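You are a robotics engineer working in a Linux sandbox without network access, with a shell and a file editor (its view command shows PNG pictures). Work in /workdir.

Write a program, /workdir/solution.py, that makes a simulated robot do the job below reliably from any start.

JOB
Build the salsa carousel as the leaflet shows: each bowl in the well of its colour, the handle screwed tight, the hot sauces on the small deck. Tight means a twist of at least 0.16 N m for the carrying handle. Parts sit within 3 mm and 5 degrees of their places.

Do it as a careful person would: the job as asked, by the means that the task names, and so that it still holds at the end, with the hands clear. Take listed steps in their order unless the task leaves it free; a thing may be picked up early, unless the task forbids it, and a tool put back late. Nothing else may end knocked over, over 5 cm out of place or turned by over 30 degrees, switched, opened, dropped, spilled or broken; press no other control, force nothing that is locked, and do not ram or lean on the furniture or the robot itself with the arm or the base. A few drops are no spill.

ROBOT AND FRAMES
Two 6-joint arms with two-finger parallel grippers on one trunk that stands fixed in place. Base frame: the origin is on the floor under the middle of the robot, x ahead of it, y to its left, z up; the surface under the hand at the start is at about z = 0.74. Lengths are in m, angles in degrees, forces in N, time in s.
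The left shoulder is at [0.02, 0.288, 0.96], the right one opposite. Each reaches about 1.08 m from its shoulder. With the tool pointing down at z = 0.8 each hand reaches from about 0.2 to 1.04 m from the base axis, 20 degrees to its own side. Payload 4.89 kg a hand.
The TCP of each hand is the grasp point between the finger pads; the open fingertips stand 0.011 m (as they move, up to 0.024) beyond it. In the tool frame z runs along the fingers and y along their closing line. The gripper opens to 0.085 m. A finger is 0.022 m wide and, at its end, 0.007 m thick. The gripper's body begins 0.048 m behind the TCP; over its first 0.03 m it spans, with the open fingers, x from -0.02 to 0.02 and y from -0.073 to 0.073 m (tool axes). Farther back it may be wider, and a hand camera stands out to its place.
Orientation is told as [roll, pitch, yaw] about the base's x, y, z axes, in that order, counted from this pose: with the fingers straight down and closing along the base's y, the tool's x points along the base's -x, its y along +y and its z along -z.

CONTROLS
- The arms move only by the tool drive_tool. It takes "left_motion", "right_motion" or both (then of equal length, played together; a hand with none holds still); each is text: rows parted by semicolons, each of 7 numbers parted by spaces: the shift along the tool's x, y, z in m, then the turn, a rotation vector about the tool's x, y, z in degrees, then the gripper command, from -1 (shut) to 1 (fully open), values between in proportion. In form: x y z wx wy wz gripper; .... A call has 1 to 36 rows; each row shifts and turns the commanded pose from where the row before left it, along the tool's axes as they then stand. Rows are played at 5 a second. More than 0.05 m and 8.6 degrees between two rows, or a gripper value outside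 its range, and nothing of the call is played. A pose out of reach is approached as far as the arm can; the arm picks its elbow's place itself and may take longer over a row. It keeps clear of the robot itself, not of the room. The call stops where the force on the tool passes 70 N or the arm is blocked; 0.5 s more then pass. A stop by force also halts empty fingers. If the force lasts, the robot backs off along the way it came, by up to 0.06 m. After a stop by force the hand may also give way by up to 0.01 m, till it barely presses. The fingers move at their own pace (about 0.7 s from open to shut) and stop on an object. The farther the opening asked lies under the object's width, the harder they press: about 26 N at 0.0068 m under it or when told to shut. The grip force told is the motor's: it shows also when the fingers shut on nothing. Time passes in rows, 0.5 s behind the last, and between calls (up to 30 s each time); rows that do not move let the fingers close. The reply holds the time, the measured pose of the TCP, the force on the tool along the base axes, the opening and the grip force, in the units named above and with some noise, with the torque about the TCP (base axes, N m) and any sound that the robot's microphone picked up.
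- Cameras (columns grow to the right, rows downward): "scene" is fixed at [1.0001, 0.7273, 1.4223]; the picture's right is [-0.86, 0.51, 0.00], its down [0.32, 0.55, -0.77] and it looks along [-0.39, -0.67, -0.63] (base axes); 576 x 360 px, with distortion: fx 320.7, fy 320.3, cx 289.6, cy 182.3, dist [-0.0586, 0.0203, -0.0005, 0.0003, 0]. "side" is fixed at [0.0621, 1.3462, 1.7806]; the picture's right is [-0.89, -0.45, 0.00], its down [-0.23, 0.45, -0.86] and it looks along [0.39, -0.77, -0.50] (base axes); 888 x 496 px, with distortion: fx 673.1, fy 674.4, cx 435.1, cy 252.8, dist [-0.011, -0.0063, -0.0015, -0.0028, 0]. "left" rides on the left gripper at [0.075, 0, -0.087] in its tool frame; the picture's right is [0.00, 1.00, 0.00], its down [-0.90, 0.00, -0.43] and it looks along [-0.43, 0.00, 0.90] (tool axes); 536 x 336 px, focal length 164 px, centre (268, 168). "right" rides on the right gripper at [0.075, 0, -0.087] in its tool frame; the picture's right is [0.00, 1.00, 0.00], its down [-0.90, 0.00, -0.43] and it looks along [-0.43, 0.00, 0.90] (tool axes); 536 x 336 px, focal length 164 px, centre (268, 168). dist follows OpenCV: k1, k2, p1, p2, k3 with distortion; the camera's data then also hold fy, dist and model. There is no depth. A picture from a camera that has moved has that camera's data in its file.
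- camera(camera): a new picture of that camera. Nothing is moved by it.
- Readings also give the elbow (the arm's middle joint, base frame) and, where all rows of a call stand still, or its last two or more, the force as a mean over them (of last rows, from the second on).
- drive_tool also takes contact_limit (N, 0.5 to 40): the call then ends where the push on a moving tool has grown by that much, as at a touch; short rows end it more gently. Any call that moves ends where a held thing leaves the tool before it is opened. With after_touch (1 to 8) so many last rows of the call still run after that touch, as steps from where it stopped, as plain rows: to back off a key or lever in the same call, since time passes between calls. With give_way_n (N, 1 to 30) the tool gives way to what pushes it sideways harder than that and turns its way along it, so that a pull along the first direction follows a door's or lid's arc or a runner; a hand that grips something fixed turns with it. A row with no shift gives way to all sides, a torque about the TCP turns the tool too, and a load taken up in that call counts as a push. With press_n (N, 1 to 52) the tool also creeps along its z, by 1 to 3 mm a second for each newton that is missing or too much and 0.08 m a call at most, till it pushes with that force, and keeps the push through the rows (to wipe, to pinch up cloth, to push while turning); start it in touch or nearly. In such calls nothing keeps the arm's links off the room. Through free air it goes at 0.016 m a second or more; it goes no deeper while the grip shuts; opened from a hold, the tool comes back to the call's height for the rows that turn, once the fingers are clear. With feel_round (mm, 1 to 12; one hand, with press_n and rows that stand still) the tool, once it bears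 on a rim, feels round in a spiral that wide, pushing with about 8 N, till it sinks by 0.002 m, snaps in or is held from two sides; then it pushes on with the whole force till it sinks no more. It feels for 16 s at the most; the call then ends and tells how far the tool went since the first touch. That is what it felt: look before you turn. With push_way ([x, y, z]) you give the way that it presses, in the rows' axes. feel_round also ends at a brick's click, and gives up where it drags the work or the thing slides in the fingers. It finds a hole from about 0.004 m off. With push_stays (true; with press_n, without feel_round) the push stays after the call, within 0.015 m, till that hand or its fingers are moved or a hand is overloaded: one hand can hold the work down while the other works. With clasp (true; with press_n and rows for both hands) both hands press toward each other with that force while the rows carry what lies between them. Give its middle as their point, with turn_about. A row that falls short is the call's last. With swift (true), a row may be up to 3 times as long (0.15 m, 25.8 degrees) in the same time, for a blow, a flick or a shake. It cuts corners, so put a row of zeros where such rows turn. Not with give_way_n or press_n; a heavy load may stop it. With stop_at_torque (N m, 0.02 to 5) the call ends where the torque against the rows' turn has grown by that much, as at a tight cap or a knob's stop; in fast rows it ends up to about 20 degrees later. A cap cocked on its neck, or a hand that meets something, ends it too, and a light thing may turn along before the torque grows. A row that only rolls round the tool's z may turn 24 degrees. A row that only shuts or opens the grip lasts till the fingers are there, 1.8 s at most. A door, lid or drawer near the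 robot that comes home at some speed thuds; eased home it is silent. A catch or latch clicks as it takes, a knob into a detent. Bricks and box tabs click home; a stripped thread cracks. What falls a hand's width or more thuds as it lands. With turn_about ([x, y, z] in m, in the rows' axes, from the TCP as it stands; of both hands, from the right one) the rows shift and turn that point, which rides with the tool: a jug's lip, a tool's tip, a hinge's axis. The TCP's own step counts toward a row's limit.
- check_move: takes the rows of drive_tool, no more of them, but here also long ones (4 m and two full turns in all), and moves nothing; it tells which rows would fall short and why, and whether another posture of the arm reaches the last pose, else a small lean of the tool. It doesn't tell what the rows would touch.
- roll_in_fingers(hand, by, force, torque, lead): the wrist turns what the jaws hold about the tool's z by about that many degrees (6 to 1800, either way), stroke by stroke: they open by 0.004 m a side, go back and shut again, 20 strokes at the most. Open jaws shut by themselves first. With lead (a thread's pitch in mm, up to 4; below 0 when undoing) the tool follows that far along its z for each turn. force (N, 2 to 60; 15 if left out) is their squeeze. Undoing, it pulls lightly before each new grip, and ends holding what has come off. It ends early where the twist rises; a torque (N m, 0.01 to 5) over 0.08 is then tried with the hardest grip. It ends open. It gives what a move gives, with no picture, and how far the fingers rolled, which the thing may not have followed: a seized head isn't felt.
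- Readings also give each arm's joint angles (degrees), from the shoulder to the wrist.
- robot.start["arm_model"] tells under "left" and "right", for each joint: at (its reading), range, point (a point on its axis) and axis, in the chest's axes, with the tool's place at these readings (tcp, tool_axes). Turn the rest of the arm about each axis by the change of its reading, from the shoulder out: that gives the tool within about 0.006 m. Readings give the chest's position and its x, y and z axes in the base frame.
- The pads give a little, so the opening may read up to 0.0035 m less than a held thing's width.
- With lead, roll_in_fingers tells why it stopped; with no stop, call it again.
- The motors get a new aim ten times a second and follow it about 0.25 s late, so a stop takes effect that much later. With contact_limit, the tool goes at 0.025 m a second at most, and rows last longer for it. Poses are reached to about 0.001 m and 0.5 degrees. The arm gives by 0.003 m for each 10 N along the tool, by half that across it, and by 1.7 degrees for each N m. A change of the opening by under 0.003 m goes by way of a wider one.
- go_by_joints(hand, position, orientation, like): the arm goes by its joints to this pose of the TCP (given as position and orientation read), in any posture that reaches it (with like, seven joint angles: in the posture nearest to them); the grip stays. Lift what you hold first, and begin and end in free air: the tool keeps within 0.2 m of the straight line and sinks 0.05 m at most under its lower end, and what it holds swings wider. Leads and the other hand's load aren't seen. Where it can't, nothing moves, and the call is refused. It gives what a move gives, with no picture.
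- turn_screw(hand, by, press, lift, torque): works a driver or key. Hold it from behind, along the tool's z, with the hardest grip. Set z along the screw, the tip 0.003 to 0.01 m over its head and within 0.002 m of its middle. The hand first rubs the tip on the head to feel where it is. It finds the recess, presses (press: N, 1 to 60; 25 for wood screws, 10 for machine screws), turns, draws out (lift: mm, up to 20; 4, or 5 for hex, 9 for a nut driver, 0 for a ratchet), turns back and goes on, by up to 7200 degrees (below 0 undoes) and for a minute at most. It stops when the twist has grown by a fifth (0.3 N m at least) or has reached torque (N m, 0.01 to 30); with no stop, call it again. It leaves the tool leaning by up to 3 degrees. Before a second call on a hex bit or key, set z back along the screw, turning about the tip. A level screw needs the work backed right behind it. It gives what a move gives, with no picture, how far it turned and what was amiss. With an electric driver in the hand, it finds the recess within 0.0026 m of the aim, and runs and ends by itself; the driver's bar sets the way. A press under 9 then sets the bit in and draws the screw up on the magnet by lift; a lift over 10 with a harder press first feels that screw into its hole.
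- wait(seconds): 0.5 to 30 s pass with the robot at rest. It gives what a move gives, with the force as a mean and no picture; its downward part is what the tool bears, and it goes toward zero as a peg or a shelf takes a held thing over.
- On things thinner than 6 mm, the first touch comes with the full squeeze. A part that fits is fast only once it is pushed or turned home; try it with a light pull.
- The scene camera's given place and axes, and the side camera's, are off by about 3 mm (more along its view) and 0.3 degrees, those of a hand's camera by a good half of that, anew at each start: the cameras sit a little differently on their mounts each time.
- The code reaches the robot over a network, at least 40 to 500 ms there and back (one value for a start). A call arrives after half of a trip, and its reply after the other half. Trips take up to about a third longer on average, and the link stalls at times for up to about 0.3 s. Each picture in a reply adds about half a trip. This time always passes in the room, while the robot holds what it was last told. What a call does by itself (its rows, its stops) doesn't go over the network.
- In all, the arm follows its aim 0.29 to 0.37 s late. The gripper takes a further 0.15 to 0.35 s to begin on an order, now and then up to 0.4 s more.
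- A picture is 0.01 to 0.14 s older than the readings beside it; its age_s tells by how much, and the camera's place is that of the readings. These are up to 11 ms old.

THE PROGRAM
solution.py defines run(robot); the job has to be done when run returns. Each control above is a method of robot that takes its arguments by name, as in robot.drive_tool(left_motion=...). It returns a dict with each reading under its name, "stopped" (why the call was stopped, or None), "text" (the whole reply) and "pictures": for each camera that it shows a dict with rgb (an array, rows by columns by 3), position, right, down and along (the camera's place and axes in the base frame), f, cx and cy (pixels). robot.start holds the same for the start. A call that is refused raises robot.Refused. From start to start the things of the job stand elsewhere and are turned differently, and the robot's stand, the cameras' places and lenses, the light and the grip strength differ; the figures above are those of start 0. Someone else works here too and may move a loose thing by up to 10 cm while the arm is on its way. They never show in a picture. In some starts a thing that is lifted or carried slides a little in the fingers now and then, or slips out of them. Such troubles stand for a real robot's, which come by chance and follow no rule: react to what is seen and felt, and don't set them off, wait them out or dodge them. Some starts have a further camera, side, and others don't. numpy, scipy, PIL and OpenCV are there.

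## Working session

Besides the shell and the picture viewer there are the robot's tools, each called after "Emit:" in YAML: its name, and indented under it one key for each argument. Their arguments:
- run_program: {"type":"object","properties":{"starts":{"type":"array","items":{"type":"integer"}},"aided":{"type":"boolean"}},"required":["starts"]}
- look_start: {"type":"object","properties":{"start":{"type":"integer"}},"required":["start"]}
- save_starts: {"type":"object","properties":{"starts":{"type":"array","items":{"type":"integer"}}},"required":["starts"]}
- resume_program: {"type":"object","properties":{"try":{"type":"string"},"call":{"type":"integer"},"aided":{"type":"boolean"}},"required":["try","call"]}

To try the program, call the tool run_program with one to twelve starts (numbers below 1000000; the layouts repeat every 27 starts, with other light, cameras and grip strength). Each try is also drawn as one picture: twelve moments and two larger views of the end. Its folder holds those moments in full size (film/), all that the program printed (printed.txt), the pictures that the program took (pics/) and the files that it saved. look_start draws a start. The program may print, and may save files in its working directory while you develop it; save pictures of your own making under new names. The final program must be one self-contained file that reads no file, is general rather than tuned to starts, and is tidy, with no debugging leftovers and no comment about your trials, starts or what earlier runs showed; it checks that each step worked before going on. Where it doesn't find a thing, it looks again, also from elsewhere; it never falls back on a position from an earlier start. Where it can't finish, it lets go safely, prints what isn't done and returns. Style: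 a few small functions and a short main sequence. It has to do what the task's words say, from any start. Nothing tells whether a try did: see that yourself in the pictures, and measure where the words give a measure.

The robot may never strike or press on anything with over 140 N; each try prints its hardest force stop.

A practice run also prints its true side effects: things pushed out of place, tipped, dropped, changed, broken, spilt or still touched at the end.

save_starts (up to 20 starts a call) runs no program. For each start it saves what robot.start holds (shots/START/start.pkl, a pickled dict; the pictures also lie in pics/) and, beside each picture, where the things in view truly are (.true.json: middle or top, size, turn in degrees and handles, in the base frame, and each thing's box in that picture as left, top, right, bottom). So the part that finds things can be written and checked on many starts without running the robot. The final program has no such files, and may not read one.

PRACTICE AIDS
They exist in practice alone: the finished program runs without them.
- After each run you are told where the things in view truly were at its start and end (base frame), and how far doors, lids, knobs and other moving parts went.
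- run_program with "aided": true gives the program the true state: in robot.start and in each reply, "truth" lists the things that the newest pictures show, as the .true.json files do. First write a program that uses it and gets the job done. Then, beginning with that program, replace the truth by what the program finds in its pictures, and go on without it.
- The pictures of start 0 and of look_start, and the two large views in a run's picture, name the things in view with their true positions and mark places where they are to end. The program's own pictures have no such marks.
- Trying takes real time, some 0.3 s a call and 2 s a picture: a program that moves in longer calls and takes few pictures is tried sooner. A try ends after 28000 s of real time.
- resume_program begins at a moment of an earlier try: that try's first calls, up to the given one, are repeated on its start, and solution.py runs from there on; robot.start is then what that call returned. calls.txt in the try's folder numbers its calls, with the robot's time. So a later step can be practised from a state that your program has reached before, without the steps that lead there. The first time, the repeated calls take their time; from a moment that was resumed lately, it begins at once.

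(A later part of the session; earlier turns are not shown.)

```bash
cd /workdir && cat src/60_plans.py src/70_looks.py
```

```text
# ---------------------------------------------------------------- choosing poses and routes

GRIP_TILTS = (25, 35, *(tilt for tilt in range(-165, 181, 15) if tilt != 30))
FINGER_ROOM = 0.016


def body(hand, poses, opening, load=None):
    """Middles and radii of the balls that fill the hand, its load and its arm, at each tool pose."""
    balls, links = hand_balls(opening), posture(hand.side, poses)[0]
    if load:
        balls = np.r_[balls, np.insert(shell(load)[::2], 3, 0, axis=1)]
    radii = np.r_[balls[:, 3], np.full(links.shape[1], LINK_RADIUS + 0.012)]
    return np.concatenate([outward(poses, balls[:, :3]), links], 1), radii


def clearance(scene, middles, radii, part=None):
    """For each body: its least gap from the walls and the other parts, and its arm's from the table."""
    arm = radii > LINK_RADIUS
    return np.minimum((scene.distance(middles, part) - radii).min(1),
                      (scene.floor_distance(middles[:, arm]) - radii[arm]).min(1))


def room(scene, hand, poses):
    """For tool poses: the least gap from the things and from the other arm."""
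    def coarse(sizes):
        return (sizes > 0.01) | (np.arange(len(sizes)) % 10 == 0)

    (middles, radii), other = body(hand, poses, max(hand.opening, float(hand.read("width"))), hand.load), hand.other.balls
    drops = (0, 0.05, 0.1, 0.15) if hand.other.held else (0,)  # it has yet to set its load down
    other, own = np.concatenate([other[coarse(other[:, 3])] - (0, 0, drop, 0) for drop in drops]), coarse(radii)
    apart = (cdist(middles[:, own].reshape(-1, 3), other[:, :3]) - other[:, 3]).min(1).reshape(-1, own.sum())
    return np.minimum(clearance(scene, middles, radii, hand.held), (apart - radii[own]).min(1) - 0.02)


def risk(gaps):
    return np.where(gaps > 1.5 * MM, 0.04 / np.clip(gaps, MM, 0.04), np.inf)


def hover(pose, opening, load=None):
    """The pose, raised till the hand and its load are above the things on the table."""
    balls = hand_balls(opening)
    lowest = (outward(pose, balls[:, :3])[..., 2] - balls[:, 3]).min(-1)
    if load:
        lowest = np.minimum(lowest, outward(pose, shell(load))[..., 2].min(-1))
    raised = pose.copy()
    raised[..., 2, 3] += np.maximum(HOVER - lowest, 0)
    return raised


def shaft_costs(scene, hand, poses, part, rise):
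    """What it costs to come straight down on the part to these tool poses, and to leave the same way."""
    opening, costs = part.kind.grip[0] * MM + FINGER_ROOM, (lean(poses, -UP) / 35) ** 2
    costs += np.maximum(*(posture(hand.side, shifted(poses, UP * height))[1] for height in (0, rise)))
    gaps = np.where(np.isfinite(costs) & (lean(poses, -UP) < 80), 1.0, 0.0)
    for height in rise * np.array([0, 0.12, 0.3, 0.6, 1]):
        left = gaps > 0
        raised = body(hand, shifted(poses[left], UP * height), opening)
        gaps[left] = np.minimum(gaps[left], clearance(scene, *raised, part))
    return costs + risk(gaps)


@lru_cache(None)
def grips(kind):
    """Tool poses in the part's frame, by tilt and by spin; the fingers close across the part's axis."""
    (width, low), poses = np.array(kind.grip) * MM, []
    for tilt in GRIP_TILTS:
        axes = turn("y", -tilt) @ FINGERS_DOWN
        corner = (fingertip(width) - 0.01) * abs(axes[2, 2]) + 0.011 * abs(axes[0, 2])
        poses.append(spins(15) @ frame(UP * (low + corner) - 0.01 * axes[:, 2], axes))
    return np.array(poses)


def finger_lifts(scene, part, poses):
    """How far each grasp must be raised so that the hand clears the table, the boards and the part itself."""
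    width, lifts = part.kind.grip[0] * MM, np.full(len(poses), np.inf)
    wide, shut = hand_balls(width + FINGER_ROOM), hand_balls(width)
    for lift in np.linspace(0, min(part.kind.height / 2, 0.01), 6):
        left = np.flatnonzero(np.isinf(lifts) & (lean(poses, -UP) < 80))
        raised = shifted(poses[left], UP * lift)
        gaps = [(distance(outward(raised, balls[:, :3])) - balls[:, 3]).min(1) for distance, balls in
                ((scene.floor_distance, wide), (scene.floor_distance, shut), (part.distance, wide))]
        lifts[left[np.min(gaps, 0) > 1.4 * MM]] = lift
    return lifts


def rise_from(pose):
    return max(HOVER - pose[2, 3], 0.04)


def choose_grasps(scene, hands, part, goal, spin_step):
    """Yields (hand, grip), the best first, that serve both to pick the part up and to set it on its goal."""
    options, choices = grips(part.kind), []
    lifts = finger_lifts(scene, part, part.pose @ options.reshape(-1, 4, 4)).reshape(options.shape[:2])
    usable, picks = np.isfinite(lifts), part.pose @ options
    picks[usable, 2, 3] += lifts[usable]
    for hand in hands:
        costs = 3 * lifts / min(part.kind.height / 2, 0.01) + 4 * length(part.base - SHOULDERS[hand.side])
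        costs += sum(6 * (angle_between(picks, pose) < 40) for pose in part.failed_grasps)
        costs[usable] += shaft_costs(scene, hand, picks[usable], part, rise_from(part.pose))
        for tilt in np.flatnonzero(np.isfinite(costs).any(1)):
            placing = shaft_costs(scene, hand, goal @ options[tilt], part, rise_from(goal))
            costs[tilt] += np.tile(placing.reshape(360 // spin_step, -1).min(0), 360 // spin_step)
        choices += [(costs[index], hand, picks[index]) for index in zip(*np.nonzero(np.isfinite(costs)))]
    for _, hand, pick in sorted(choices, key=lambda choice: choice[0]):
        yield hand, np.linalg.inv(part.pose) @ pick


def choose_spins(scene, hand, goal, spin_step):
    """The goal's spins, the best first, at which the hand can set down what it holds."""
    tools = goal @ spins(spin_step) @ np.linalg.inv(hand.hold)
    costs = shaft_costs(scene, hand, tools, hand.held, rise_from(goal)) + angle_between(tools, hand.pose) / 200
    return [spins(spin_step)[number] for number in np.argsort(costs) if np.isfinite(costs[number])]


def routes(scene, hand, goal):
    """Yields lists of stations from the hand to the goal, the plainest first."""
    start, near, home = coordinates(hand.pose), coordinates(goal, near=hand.pose), coordinates(parking(scene, hand))
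    for end in (near, near - (0, 0, 0, 0, 0, np.sign(near[5] - start[5]) * 360)):
        yield start, end
        yield start, np.r_[start[:3], end[3:]], end
        yield start, np.r_[end[:3], start[3:]], end
        for height in max(start[2], end[2]) + np.array([0, 0.05, 0.1]):
            over_start, over_end = (np.r_[station[:2], height, station[3:]] for station in (start, end))
            middle = (over_start + over_end) / 2
            yield start, over_start, over_end, end
            yield start, middle - (0.12, 0, 0, 0, 0, 0), end
            yield start, over_start, np.r_[home[:2], height, 0, 0, middle[5]], over_end, end


def find_route(scene, hand, goal):
    """Poses along the roomiest route that the arm can follow, or None; a load stays over the table."""
    gaps = partial(room, scene, hand)
    (at_start, at_goal), options = gaps(np.array([hand.pose, goal])) - 0.004, []
    for stations in routes(scene, hand, goal):
        poses = path(*stations, step=0.02)
        strain = posture(hand.side, poses)[1]
        gap = gaps(poses).min() if np.isfinite(strain[np.argmax(np.isfinite(strain)):]).all() else -1
        if gap > min(at_start, 0.006):
            overhang = max(scene.table.pose[0, 3] - poses[:, 0, 3].min(), 0) if hand.held else 0
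            options.append((len(poses) + 3000 * (max(min(at_start, at_goal, 0.03) - gap, 0) + overhang), stations))
    for _, stations in sorted(options, key=lambda option: option[0])[:5]:
        poses = path(*stations, step=0.025 if hand.held else 0.04)
        if hand.can_follow(poses):
            return poses
    return None


def travel(scene, hand, goal):
    """Takes the hand through free air to the goal; tells whether there was a way."""
    poses = find_route(scene, hand, goal)
    stopped = poses is not None and hand.drive(poses)
    if stopped:
        raise Trouble(f"the {hand.side} arm was stopped on its way: {stopped}")
    return poses is not None


def parking(scene, hand):
    return tool_pose(0.36, max(scene.table.pose[1, 3] + 0.25, -0.4) if hand.side == "right" else 0.45, 1.08)


def park(scene, *hands):
    def parked(hand):
        goal = parking(scene, hand)
        return hand.held or length((goal - hand.pose)[:3, 3]) < 0.02 or travel(scene, hand, goal)

    for hand in [hand for hand in hands if not parked(hand)]:
        if not parked(hand):
            raise Trouble(f"the {hand.side} arm found no way out of the work")


@lru_cache(None)
def viewpoints():
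    """Tool poses whose camera has the origin in the middle of the picture's free part."""
    tips = [(0, 0)] + [tuple(compass(way)[:2] * angle) for angle in (20, 35, 50) for way in range(0, 360, 30)]
    return np.array([tool_pose(0, 0, 0, *tip, yaw) @ frame(-CAMERA_PLACE - UP * distance)
                     for distance in (0.28, 0.33, 0.4) for tip in tips for yaw in range(-150, 151, 30)])


def look_at(scene, hand, target, preference):
    """A picture of the target from the best reachable viewpoint, as a list; preference gives costs for tool poses."""
    poses = shifted(viewpoints(), target)
    costs = posture(hand.side, poses)[1] + preference(poses) + 12 * length(outward(poses, CAMERA_PLACE[None])[:, 0] - target)
    costs[hover(poses, OPEN)[:, 2, 3] > poses[:, 2, 3] + 0.005] = np.inf
    best = np.argsort(costs)[:300]
    poses, costs = poses[best], costs[best] + risk(room(scene, hand, poses[best]) - 0.01)
    for number in np.argsort(costs)[:18:3]:
        if np.isfinite(costs[number]) and travel(scene, hand, poses[number]):
            return [hand.picture()]
    return []


# ---------------------------------------------------------------- looking round

def first_look(hands):
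    """Pictures from high above the furniture, whose place isn't known yet."""
    views = [hand.picture() for hand in hands]
    for hand in hands:
        beside = hand.pose[1, 3] + (0.16 if hand.side == "left" else 0.06)
        for yaw in (70, 0, -70):
            if hand.go_straight(tool_pose(0.7, beside, 1.07, yaw=yaw), 0.04):
                raise Trouble(f"the {hand.side} arm was stopped on its way")
            views.append(hand.picture())
    return views


def sweep(scene, hands, yaws=(-60, 0, 60)):
    """Pictures of the whole table, each free hand taking its own side."""
    views, yaws = [], itertools.cycle(yaws)
    for hand in (hand for hand in hands if not hand.held):
        park(scene, hand.other)
        for column, across in enumerate((0.68, 0.88, 1.08) if hand.side == "left" else (0.12, 0.3, 0.5)):
            for deep in (0.06, 0.2, 0.34, 0.5)[::(-1) ** column]:
                wish = tool_pose(0, 0, 0, yaw=next(yaws))
                target = outward(scene.table.pose, (deep, across, 0))
                if scene.distance(target[None], *scene.parts)[0] > 0:
                    views += look_at(scene, hand, target, lambda poses: angle_between(poses, wish) / 15)
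    return views


def survey(scene, hands):
    views = first_look(hands)
    scene.map_furniture(Mosaic(views))
    views += sweep(scene, hands)
    calibrate([hand.camera for hand in hands], views, scene.table)
    mosaic = Mosaic(views)
    scene.map_furniture(mosaic)
    scene.search(mosaic)
    locate(scene, hands, *scene.parts)


def inspect(scene, hand, points, count):
    """Pictures of the points from different sides, past the other arm and its load."""
    target, views, arm = points.mean(0), [], hand.other.balls

    def covered(eye):
        return (behind_balls(points, eye, arm) | hidden(points, eye, filter(None, [hand.other.held]))).mean()

    def preference(poses):
        eyes, which = np.unique(outward(poses, CAMERA_PLACE[None])[:, 0].round(3), axis=0, return_inverse=True)
        costs = np.array([25 * covered(eye) for eye in eyes])[which.ravel()]
        costs += sum(np.maximum(8 - lean(poses, unit(target - view.eye)) / 6, 0) for view in views)
        costs += 60 * np.maximum((target[1] - poses[:, 1, 3]) * np.sign(SHOULDERS[hand.side][1]), 0)
        return costs + abs(lean(poses, -UP) - 40) / 25 + angle_between(poses, hand.pose) / 80

    for _ in range(count):
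        views += look_at(scene, hand, target, preference)
    return views


def nearest_free(hands, point):
    return min((hand for hand in hands if not hand.held), key=lambda hand: length(point - SHOULDERS[hand.side]))


def locate(scene, hands, *needed):
    """Looks for missing parts where they were last seen, then for those that are needed all over the table."""
    def search(views):
        mosaic = Mosaic(views)
        scene.search(mosaic)
        scene.search(mosaic, TABLE + np.array([22, 34, 44, 52, 70, 122, 134, 160]) * MM)

    for part in scene.parts:
        if not part.found and part.pose is not None:
            hand = nearest_free(hands, part.base)
            park(scene, hand.other)
            search(inspect(scene, hand, part.base * (1, 1, 0) + circle(0.1, TABLE + 0.05)[0], 4))
    for yaws in ((-60, 0, 60), (100, 30, -30, -100)):
        if not all(part.found for part in needed):
            search(sweep(scene, hands, yaws))
```

```bash
cd /workdir && cat src/80_handling.py src/90_job.py; cat dev/log.py; cat build.sh dev/sum.sh dev/lg.sh
```

```text
# ---------------------------------------------------------------- handling a part

@dataclass
class Place:
    """Where a part is to go."""
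    pose: callable          # gives the pose from what is known by now
    depth: float = 0.012    # how far above that the part first meets its guide
    spin_step: int = 15     # the part may be turned by multiples of this


def approach(scene, part, grasps):
    """Brings the open fingers round the part, looking at it twice on the way; gives the hand."""
    opening = part.kind.grip[0] * MM + FINGER_ROOM
    for hand, grip in itertools.islice(grasps, 8):
        park(scene, hand.other)
        if travel(scene, hand, hover(shifted(part.pose @ grip, UP * 0.05), opening)):
            break
    else:
        raise NoWay(f"no way was found to take the {part.kind.name}")
    planned, known, hand.opening = part.middle, scene.others(), opening
    for height in (0.035, 0):
        views = [hand.picture()]
        scene.confirm(views, planned, part)
        scene.measure(part, views)
        if scene.others() != known or length(part.middle - planned) > 0.006:
            raise Trouble(f"the {part.kind.name} or a thing near it isn't where it was")
        grasp = part.pose @ grip
        if not height:
            hand.settle(shifted(grasp, UP * 0.035), MM)
        if hand.feel_to(shifted(grasp, UP * height)) and (hand.pose - grasp)[2, 3] > 0.003:
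            part.give_up(grasp)
            raise Trouble(f"the hand met something on its way to the {part.kind.name}")
    return hand


def pick_up(scene, hands, part, place):
    """Takes the part with a grip that also suits its place; gives the hand that holds it."""
    hand = approach(scene, part, choose_grasps(scene, hands, part, place.pose(), place.spin_step))
    opening = hand.opening
    hand.set_opening(0)
    if abs(hand.read("width") - part.kind.grip[0] * MM) > 0.005:
        hand.set_opening(opening)
        part.give_up(hand.pose)
        raise Trouble(f"the fingers missed the {part.kind.name}")
    hand.held, hand.hold, part.built_in = part, np.linalg.inv(hand.pose) @ part.pose, False
    hand.go_straight(shifted(hand.pose, UP * 0.02), 0.005)
    rise(hand)
    return hand


def rise(hand):
    hand.go_straight(hover(hand.pose, float(hand.read("width")), hand.load), 0.02)


def let_go(hand):
    hand.held = None
    hand.set_opening(hand.read("width") + FINGER_ROOM)
    hand.go_straight(shifted(hand.pose, UP * 0.045))
    rise(hand)
    hand.opening = OPEN


def measure_load(scene, hand, views):
    """Finds how the held part lies in the fingers by now."""
    part, others = hand.held, scene.others(hand.held)
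    fitted, score = best_fit([part], views, others)
    if score < 0.55:
        slides = [hand.pose @ frame((0, 0, 0.01), turn("y", angle)) @ frame((0, 0, -0.01)) @ hand.hold
                  for angle in (0, -20, 20)]
        guesses = [Part(part.kind, shifted(pose, -UP * sag)) for pose in slides for sag in (0, 0.008, 0.018, 0.03)]
        fitted, score = best_fit(guesses, views, others)
    if score < 0.4:
        raise Trouble(f"the {part.kind.name} can't be made out in the fingers")
    part.pose, hand.hold = fitted.pose, np.linalg.inv(hand.pose) @ fitted.pose


def insert(hand, goal, depth):
    """Lowers the held part along its guide, feeling round where it sticks; tells whether it got home."""
    home, near_enough = goal @ np.linalg.inv(hand.hold), 1.7 * MM + hand.held.kind.radius / 40

    def height():
        return (hand.pose - home)[2, 3]

    hand.go_straight(shifted(home, UP * max(height(), depth + 0.01)))
    if hand.feel_to(shifted(home, UP * (depth + 0.005))):
        return False
    hand.settle(shifted(home, UP * (depth + 0.004)))
    for _ in range(3):
        start = np.inf
        while start - height() > 0.002:
            start, on_guide = height(), height() < depth - 0.004
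            aim = max(start - (0.03 if on_guide else 0.01), -0.002)
            hand.feel_to(shifted(home, UP * aim), 7 if on_guide and aim > 0 else 4)
            if aim < 0 and height() < near_enough:
                return True
        hand.drive([hand.pose] * 2, press_n=8, feel_round=3, push_way=(-hand.pose[2, :3]).tolist())
        home = shifted(hand.pose, -UP * height())
    return height() < near_enough


def in_the_way(scene, part, goal):
    return [other for other in scene.others(part) if not other.built_in
            and length((shell(other) - goal[:3, 3])[:, :2]).min() < part.kind.radius + 0.01]


def bring_over(scene, hand, place):
    """Carries the held part over its place; gives the spin at which it is to be set down."""
    part, goal = hand.held, place.pose()
    park(scene, hand.other)
    for spin in [] if in_the_way(scene, part, goal) else choose_spins(scene, hand, goal, place.spin_step)[:6]:
        if travel(scene, hand, hover(goal @ spin @ np.linalg.inv(hand.hold), OPEN, hand.load)):
            return spin
    raise NoWay(f"no way was found to set the {part.kind.name} down")


def set_down(scene, hand, place):
    """Brings the held part over its place, has the other hand's camera check both, and puts it there."""
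    part = hand.held
    for _ in range(4):
        spin = bring_over(scene, hand, place)
        planned, before, known = place.pose(), part.pose, scene.others()
        views = inspect(scene, hand.other, sketch(part, Part(part.kind, planned)), 2) + [hand.picture()]
        measure_load(scene, hand, views)
        scene.measure_carousel(views)
        scene.confirm(views, planned[:3, 3], part)
        if scene.others() != known:
            locate(scene, (hand, hand.other))
            if not set(known) <= set(scene.others()):
                raise Trouble(f"a thing near the place of the {part.kind.name} isn't where it was")
            continue
        if length((place.pose() - planned)[:3, 3]) > 0.008 or angle_between(before, part.pose) > 10:
            continue
        if insert(hand, place.pose() @ spin, place.depth):
            let_go(hand)
            views = [hand.picture(), hand.other.picture()]
            scene.measure_carousel(views)
            part.pose = place.pose() @ spin
            part.found = scene.measure(part, views)
            return
        rise(hand)
    raise Trouble(f"the {part.kind.name} did not go into its place")


def move(scene, hands, part, place):
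    holder = next((hand for hand in hands if hand.held is part), None)
    set_down(scene, holder or pick_up(scene, hands, part, place), place)


def set_aside(scene, hands, part):
    """Puts the part on a free spot: upright if it can, else lying with its top toward the robot."""
    kind = part.kind
    for tip, spin in [(0, 0), *((tip, spin) for tip in kind.leans if 60 < tip < 120 for spin in (180, 130, 230))]:
        for spot in scene.free_spots(part, kind.bound if tip else kind.radius):
            with contextlib.suppress(NoWay):
                return move(scene, hands, part, Place(shifted(resting_pose(kind, tip, spin), spot).copy))
    raise NoWay(f"no way was found to set the {kind.name} aside")


def recover(scene, hands):
    """Leaves both hands empty and above the table, having put down what they held."""
    for hand in hands:
        with contextlib.suppress(Trouble):
            rise(hand)
            if hand.held:
                set_aside(scene, hands, hand.held)
        with contextlib.suppress(Trouble):
            if hand.held:
                hand.feel_to(shifted(hand.pose, UP * (TABLE - shell(hand.held)[:, 2].min())))
                hand.held.found = False
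                let_go(hand)
        hand.set_opening(OPEN)


# ---------------------------------------------------------------- the job

HANDLE_LOOSE, HANDLE_TIGHT = 162.5 * MM, 155 * MM  # its height on the rod
TWIST = 0.3


def sits(part, goal, sunk=0.0):
    """Whether the part was seen upright at its goal, or by so much deeper."""
    miss = part.base - goal[:3, 3]
    return part.found and length(miss[:2]) < 4 * MM and -sunk - 2.7 * MM < miss[2] < 2.7 * MM and lean(part.pose) < 4.5


def attempts(scene, hands, part, work):
    """Repeats the work on a part, looking again and clearing the hands in between, till it reports success."""
    for _ in range(12):
        try:
            needed = part, scene.top_plate or part
            locate(scene, hands, *needed)
            for missing in set(needed) - set(scene.others()):
                raise Impossible(f"the {missing.kind.name} is nowhere to be seen")
            if work(scene, hands, part):
                part.built_in = True
                return
        except Trouble as trouble:
            print(f"Trying again: {trouble}.")
            recover(scene, hands)
    raise Impossible(f"all tries with the {part.kind.name} have failed")


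def bring(place, scene, hands, part):
    """Tells whether the part sits in its place; if not, takes it there or does the next thing toward that."""
    goal = place.pose()
    if sits(part, goal):
        part.pose = frame(goal[:3, 3], part.pose[:3, :3])
        return True
    for other in in_the_way(scene, part, goal):
        set_aside(scene, hands, other)
    crowd = [(min(other.distance(np.array([part.middle, goal[:3, 3]]))), number, other)
             for number, other in enumerate(scene.others(part)) if not other.built_in]
    hindrances = [other for gap, _, other in sorted(crowd) if gap < 0.12]
    hindrances.insert(0 if lean(part.pose) > 10 else len(hindrances), part)
    for action in [partial(move, scene, hands, part, place), *(partial(set_aside, scene, hands, p) for p in hindrances)]:
        with contextlib.suppress(NoWay):
            action()
            return False
        recover(scene, hands)
    raise Trouble(f"no way was found to take the {part.kind.name} to its place")


def make_reachable(scene, hands, foot):
    """Tells whether the foot stands level where a hand can work its handle from above; moves it there if not."""
    def reached(spot):
        grasps = shifted(grips(HANDLE)[0], spot + UP * (HANDLE_LOOSE + 0.05))
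        return any(np.isfinite(posture(hand.side, grasps)[1]).any() for hand in hands)

    if lean(foot.pose) < 1 and reached(foot.base + (0.005, 0, 0)):
        return True
    for spot in sorted(scene.ground(FOOT.radius + 0.006), key=lambda spot: length(spot - foot.base)):
        if reached(spot + (0.015, 0, 0)):
            return bring(Place(frame(spot).copy), scene, hands, foot)
    raise Impossible("there is no level ground for the foot within reach")


def screw_on(scene, hands, handle):
    """Sets the handle on the rod and turns it; tells whether it resists the twist and is seen screwed down."""
    place = Place(partial(scene.on_rod, HANDLE_LOOSE), FOOT.height - HANDLE_LOOSE)
    if not sits(handle, place.pose(), HANDLE_LOOSE - HANDLE_TIGHT):
        return bring(place, scene, hands, handle)
    grasps = choose_grasps(scene, hands, handle, handle.pose, place.spin_step)
    hand = approach(scene, handle, ((hand, grip) for hand, grip in grasps if lean(grip, -UP) < 1))
    hand.settle(tool_pose(*handle.base[:2], hand.pose[2, 3], yaw=coordinates(hand.pose)[5]))
    roll = partial(hand.command, "roll_in_fingers", hand=hand.side, force=15)
    resisted = any(roll(by=1200, torque=TWIST, lead=1.25) for _ in range(4))
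    let_go(hand)
    handle.pose = scene.on_rod(HANDLE_TIGHT)
    handle.found = scene.measure(handle, inspect(scene, hand, sketch(handle), 2))
    return resisted and sits(handle, scene.on_rod(HANDLE_TIGHT))


def look_over(scene, hands, _):
    """Measures the decks and what stands in their wells from all round."""
    shown, views = [scene.large_deck, scene.small_deck, *scene.bowls.values(), *scene.bottles], []
    for hand in hands:
        park(scene, hand.other)
        views += inspect(scene, hand, sketch(*shown), 3)
    for part in shown:
        scene.measure(part, views, may_tip=not part.kind.wells)
    return True


def leaflet_steps(scene):
    """The steps in the leaflet's order, as (what, part, work); the wells are gone through again at the end."""
    def threaded(part, height, spin_step=15):
        place = Place(partial(scene.on_rod, height * MM), FOOT.height - height * MM, spin_step)
        return f"the {part.kind.name} on the rod", part, partial(bring, place)

    def in_well(part, deck, well):
        place = Place(lambda: deck.pose @ frame(deck.kind.seat(well)))
        return f"the {part.kind.name} in the {well} well", part, partial(bring, place)

    bowls = [in_well(part, scene.large_deck, colour) for colour, part in scene.bowls.items()]
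    sauces = [in_well(part, scene.small_deck, well) for well, part in zip(SMALL_DECK.wells, scene.bottles)]
    return [("the foot within reach", scene.foot, make_reachable), threaded(scene.ring, 24),
            threaded(scene.large_deck, 34), *bowls, threaded(scene.spacer, 70), threaded(scene.small_deck, 120, 120),
            ("the handle screwed tight", scene.handle, screw_on), *sauces,
            ("a last look", scene.foot, look_over), *bowls, *sauces]


def run(robot):
    readings, scene = dict(robot.start), Scene()
    left, right = hands = Hand(robot, "left", readings), Hand(robot, "right", readings)
    left.other, right.other = right, left
    steps = leaflet_steps(scene)
    try:
        survey(scene, hands)
        while steps:
            attempts(scene, hands, *steps[0][1:])
            steps.pop(0)
        park(scene, *hands)
        print("The carousel is built.")
    except (Trouble, Impossible) as reason:
        recover(scene, hands)
        print(f"Stopped, as {reason}. Not done: {'; '.join(dict.fromkeys(step[0] for step in steps)) or 'parking'}.")


# ================= practice logging (not part of the final program)
import pickle, time, traceback, builtins
np.set_printoptions(suppress=True, precision=1, linewidth=200)
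_LOG = open('log.txt', 'w'); _SHOTS = []; _STATE = {}; _T0 = time.time()
def log(*a): builtins.print('%4d %5.0f' % (_STATE.get('n', 0), _STATE.get('clock', 0)), *a, file=_LOG, flush=True)
def print(*a): builtins.print(*a); log('PRINT', *a)
class _Spy:
    def __init__(s, robot): s._r = robot; s.start = robot.start; s.Refused = robot.Refused; _STATE['read'] = dict(robot.start)
    def __getattr__(s, name):
        def call(**k):
            _STATE['n'] = _STATE.get('n', 0) + 1
            try: r = getattr(s._r, name)(**k)
            except s.Refused as e: log('REFUSED', name, str(e)[:300]); raise
            if name == 'camera':
                p = dict(r['pictures'][k['camera']]); p['cam'] = k['camera']; p['truth'] = r.get('truth'); p['n'] = _STATE['n']
                p['read'] = {a: b for a, b in _STATE['read'].items() if a.startswith(('left_', 'right_'))}
                p['rgb'] = cv2.imencode('.png', np.asarray(p['rgb'], np.uint8))[1]
                sc = _STATE.get('scene'); p['parts'] = sc and [(q.pose, q.found, q.built_in) for q in sc.parts]
                p['mounts'] = {h.side: (h.camera.mount, h.camera.table_colour) for h in _STATE.get('hands', ())}
                p['furniture'] = sc and sc.table and [[(b.pose, b.size) for b in g] for g in ([sc.table], sc.boards, sc.walls)]
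                _SHOTS.append(p); log('  picture', len(_SHOTS) - 1, k['camera'])
                for t in r.get('truth') or []:
                    old = _STATE.setdefault('was', {}).setdefault(t['name'], [])
                    if not any(length(np.subtract(t['centre'], c)) < 0.006 for c in old):
                        if 'shirt' not in t['name'] and len(old) >= (3 if 'bottle' in t['name'] else 1): log('  TRUE new place', t['name'], t['centre'], 'tilt', t['tilt'])
                        old.append(t['centre'])
                if r.get('truth'): _STATE['truth'] = [t for q in _SHOTS[-3:] for t in q['truth'] or []]
            elif name == 'check_move':
                if 'short' in r['text'] or not _STATE.get('cm'): log('  check', {a: b for a, b in r.items() if a not in ('truth',)}); _STATE['cm'] = 1
            else:
                _STATE['read'].update(r); _STATE['clock'] = r['clock']; h = k.get('hand') or ('left' if 'left_motion' in k else 'right')
                rows = np.array([[float(v) for v in x.split()] for x in k.get(h + '_motion', '0 0 0 0 0 0 0').split(';')])
                extra = {a: b for a, b in r.items() if a not in ('stopped', 'text', 'clock', 'truth', 'pictures', 'chest position', 'chest axes') and not a.startswith(('left_', 'right_')) and 'joints allow' not in a}
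                log(' ', h[0], name[:5], '%dx %.0fmm' % (len(rows), np.linalg.norm(rows[:, :3], axis=1).sum() * 1000), {a: b for a, b in k.items() if 'motion' not in a} or '', np.array(r[h + '_position']) * 1000, np.array(r[h + '_orientation']),
                    'F', np.array(r[h + '_ft_force']), 'Tz', r[h + '_ft_torque'][2], 'w', r[h + '_width'], r[h + '_grip_force'], r['stopped'] or '', extra or '')
            return r
        return call
def _trace(name):
    f = globals()[name]
    def g(*a, **k):
        log(name.upper(), *[x.kind.name if isinstance(x, Part) else x.side for x in a if isinstance(x, (Part, Hand))])
        return f(*a, **k)
    globals()[name] = g
for _n in ('sweep', 'pick_up', 'set_down', 'set_aside', 'insert', 'screw_on', 'look_over', 'approach', 'locate', 'recover', 'draw_foot_near', 'inspect', 'turn_over'):
    if _n in globals(): _trace(_n)
def _err(p):
    names = {'foot': 'carousel foot', 'hot sauce': 'hot sauce bottle'}
    T = [t for t in _STATE.get('truth', []) if t['name'].replace('salsa ', '') == names.get(p.kind.name, p.kind.name)]
    if not T: return ''
    t = min(T[::-1], key=lambda t: round(length(p.middle - t['centre']), 2)); return 'TRUE err %s tilt %s' % ((p.middle - t['centre']) * 1000, t['tilt'])
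def _show(p): return '%-15s' % p.kind.name + (' %s lean %.1f %s' % (p.base * 1000, lean(p.pose), _err(p)) if p.found else ' LOST')
_init, _hinit, _search, _best = Scene.__init__, Hand.__init__, Scene.search, best_fit
def _i(s): _init(s); _STATE['scene'] = s
def _hi(s, *a): _hinit(s, *a); _STATE.setdefault('hands', []).append(s)
def _s(s, *a, **k):
    lost = [p for p in s.parts if not p.found]; _STATE['quiet'] = 1; _search(s, *a, **k); _STATE['quiet'] = 0
    for p in lost: log('  search', _show(p))
def best_fit(guesses, views, *a, **k):
    q, score = _best(guesses, views, *a, **k)
    if not _STATE.get('quiet'): log('    fit', _show(replace(q, found=True)), 'moved', (q.base - guesses[0].base) * 1000, 'sup %.2f' % score, len(views), 'views')
    return q, score
Scene.__init__, Hand.__init__, Scene.search = _i, _hi, _s
_run = run
def run(robot):
    try: _STATE['out'] = _run(_Spy(robot)); globals().get('_after', lambda r: 0)(_Spy(robot))
    except Exception: print(traceback.format_exc()[-1200:])
    finally:
        pickle.dump(_SHOTS, open('shots.pkl', 'wb')); print('END calls', _STATE['n'], 'pics', len(_SHOTS), 'real %.0f cpu %.0f MB %d' % (time.time() - _T0, time.process_time(), __import__('resource').getrusage(0).ru_maxrss >> 10))
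#!/bin/bash
# ./build.sh            -> solution.py (final form) and dev/sol.py
# ./build.sh extra.py   -> solution.py with dev/extra.py appended (practice logging)
cd /workdir
cat src/*.py | sed -e :a -e '/^\n*$/{$d;N;ba' -e '}' > dev/sol.py
if [ "$1" != "none" ]; then cp dev/sol.py solution.py; for f in "$@"; do cat dev/$f >> solution.py; done; fi
#!/bin/bash
for d in /workdir/runs/$1*; do [ -f $d/log.txt ] || continue; echo -n "$(basename $d): "; grep "PICK_UP\|SET_ASIDE\|PRINT Try\|feel_round\|SWEEP\|roll_" $d/log.txt | uniq | head -40 | awk '{k=$3; if($0~/feel_round/)printf "~"; else if($0~/roll_/) printf "@"; else if(k=="PRINT")printf " !%s",$1; else if(k=="SET_ASIDE") printf " aside"; else if(k=="SWEEP") printf " SW"; else printf " %s:%s",$1,substr($4,1,3)}'; echo; done
#!/bin/bash
# lg.sh run from to : compact log between call numbers
awk -v a=$2 -v b=$3 '$1>=a && $1<=b' /workdir/runs/$1/log.txt | grep -v "drive 1x [0-3]mm  .*] Tz [-0-9.]* w [0-9.]* [0-9.]*  $" | sed -e 's/the force on the tool changed.*/TOUCH/; s/; the commanded pose.*//; s/stopped in row//; s/ (\(left\|right\) hand)//; s/{.contact_limit.: \([0-9.]*\)}/cl\1/; s/LOCATE.*/LOCATE/; s/  */ /g' | grep -v "${4:-zzzz}" | cut -c1-${W:-200}
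```

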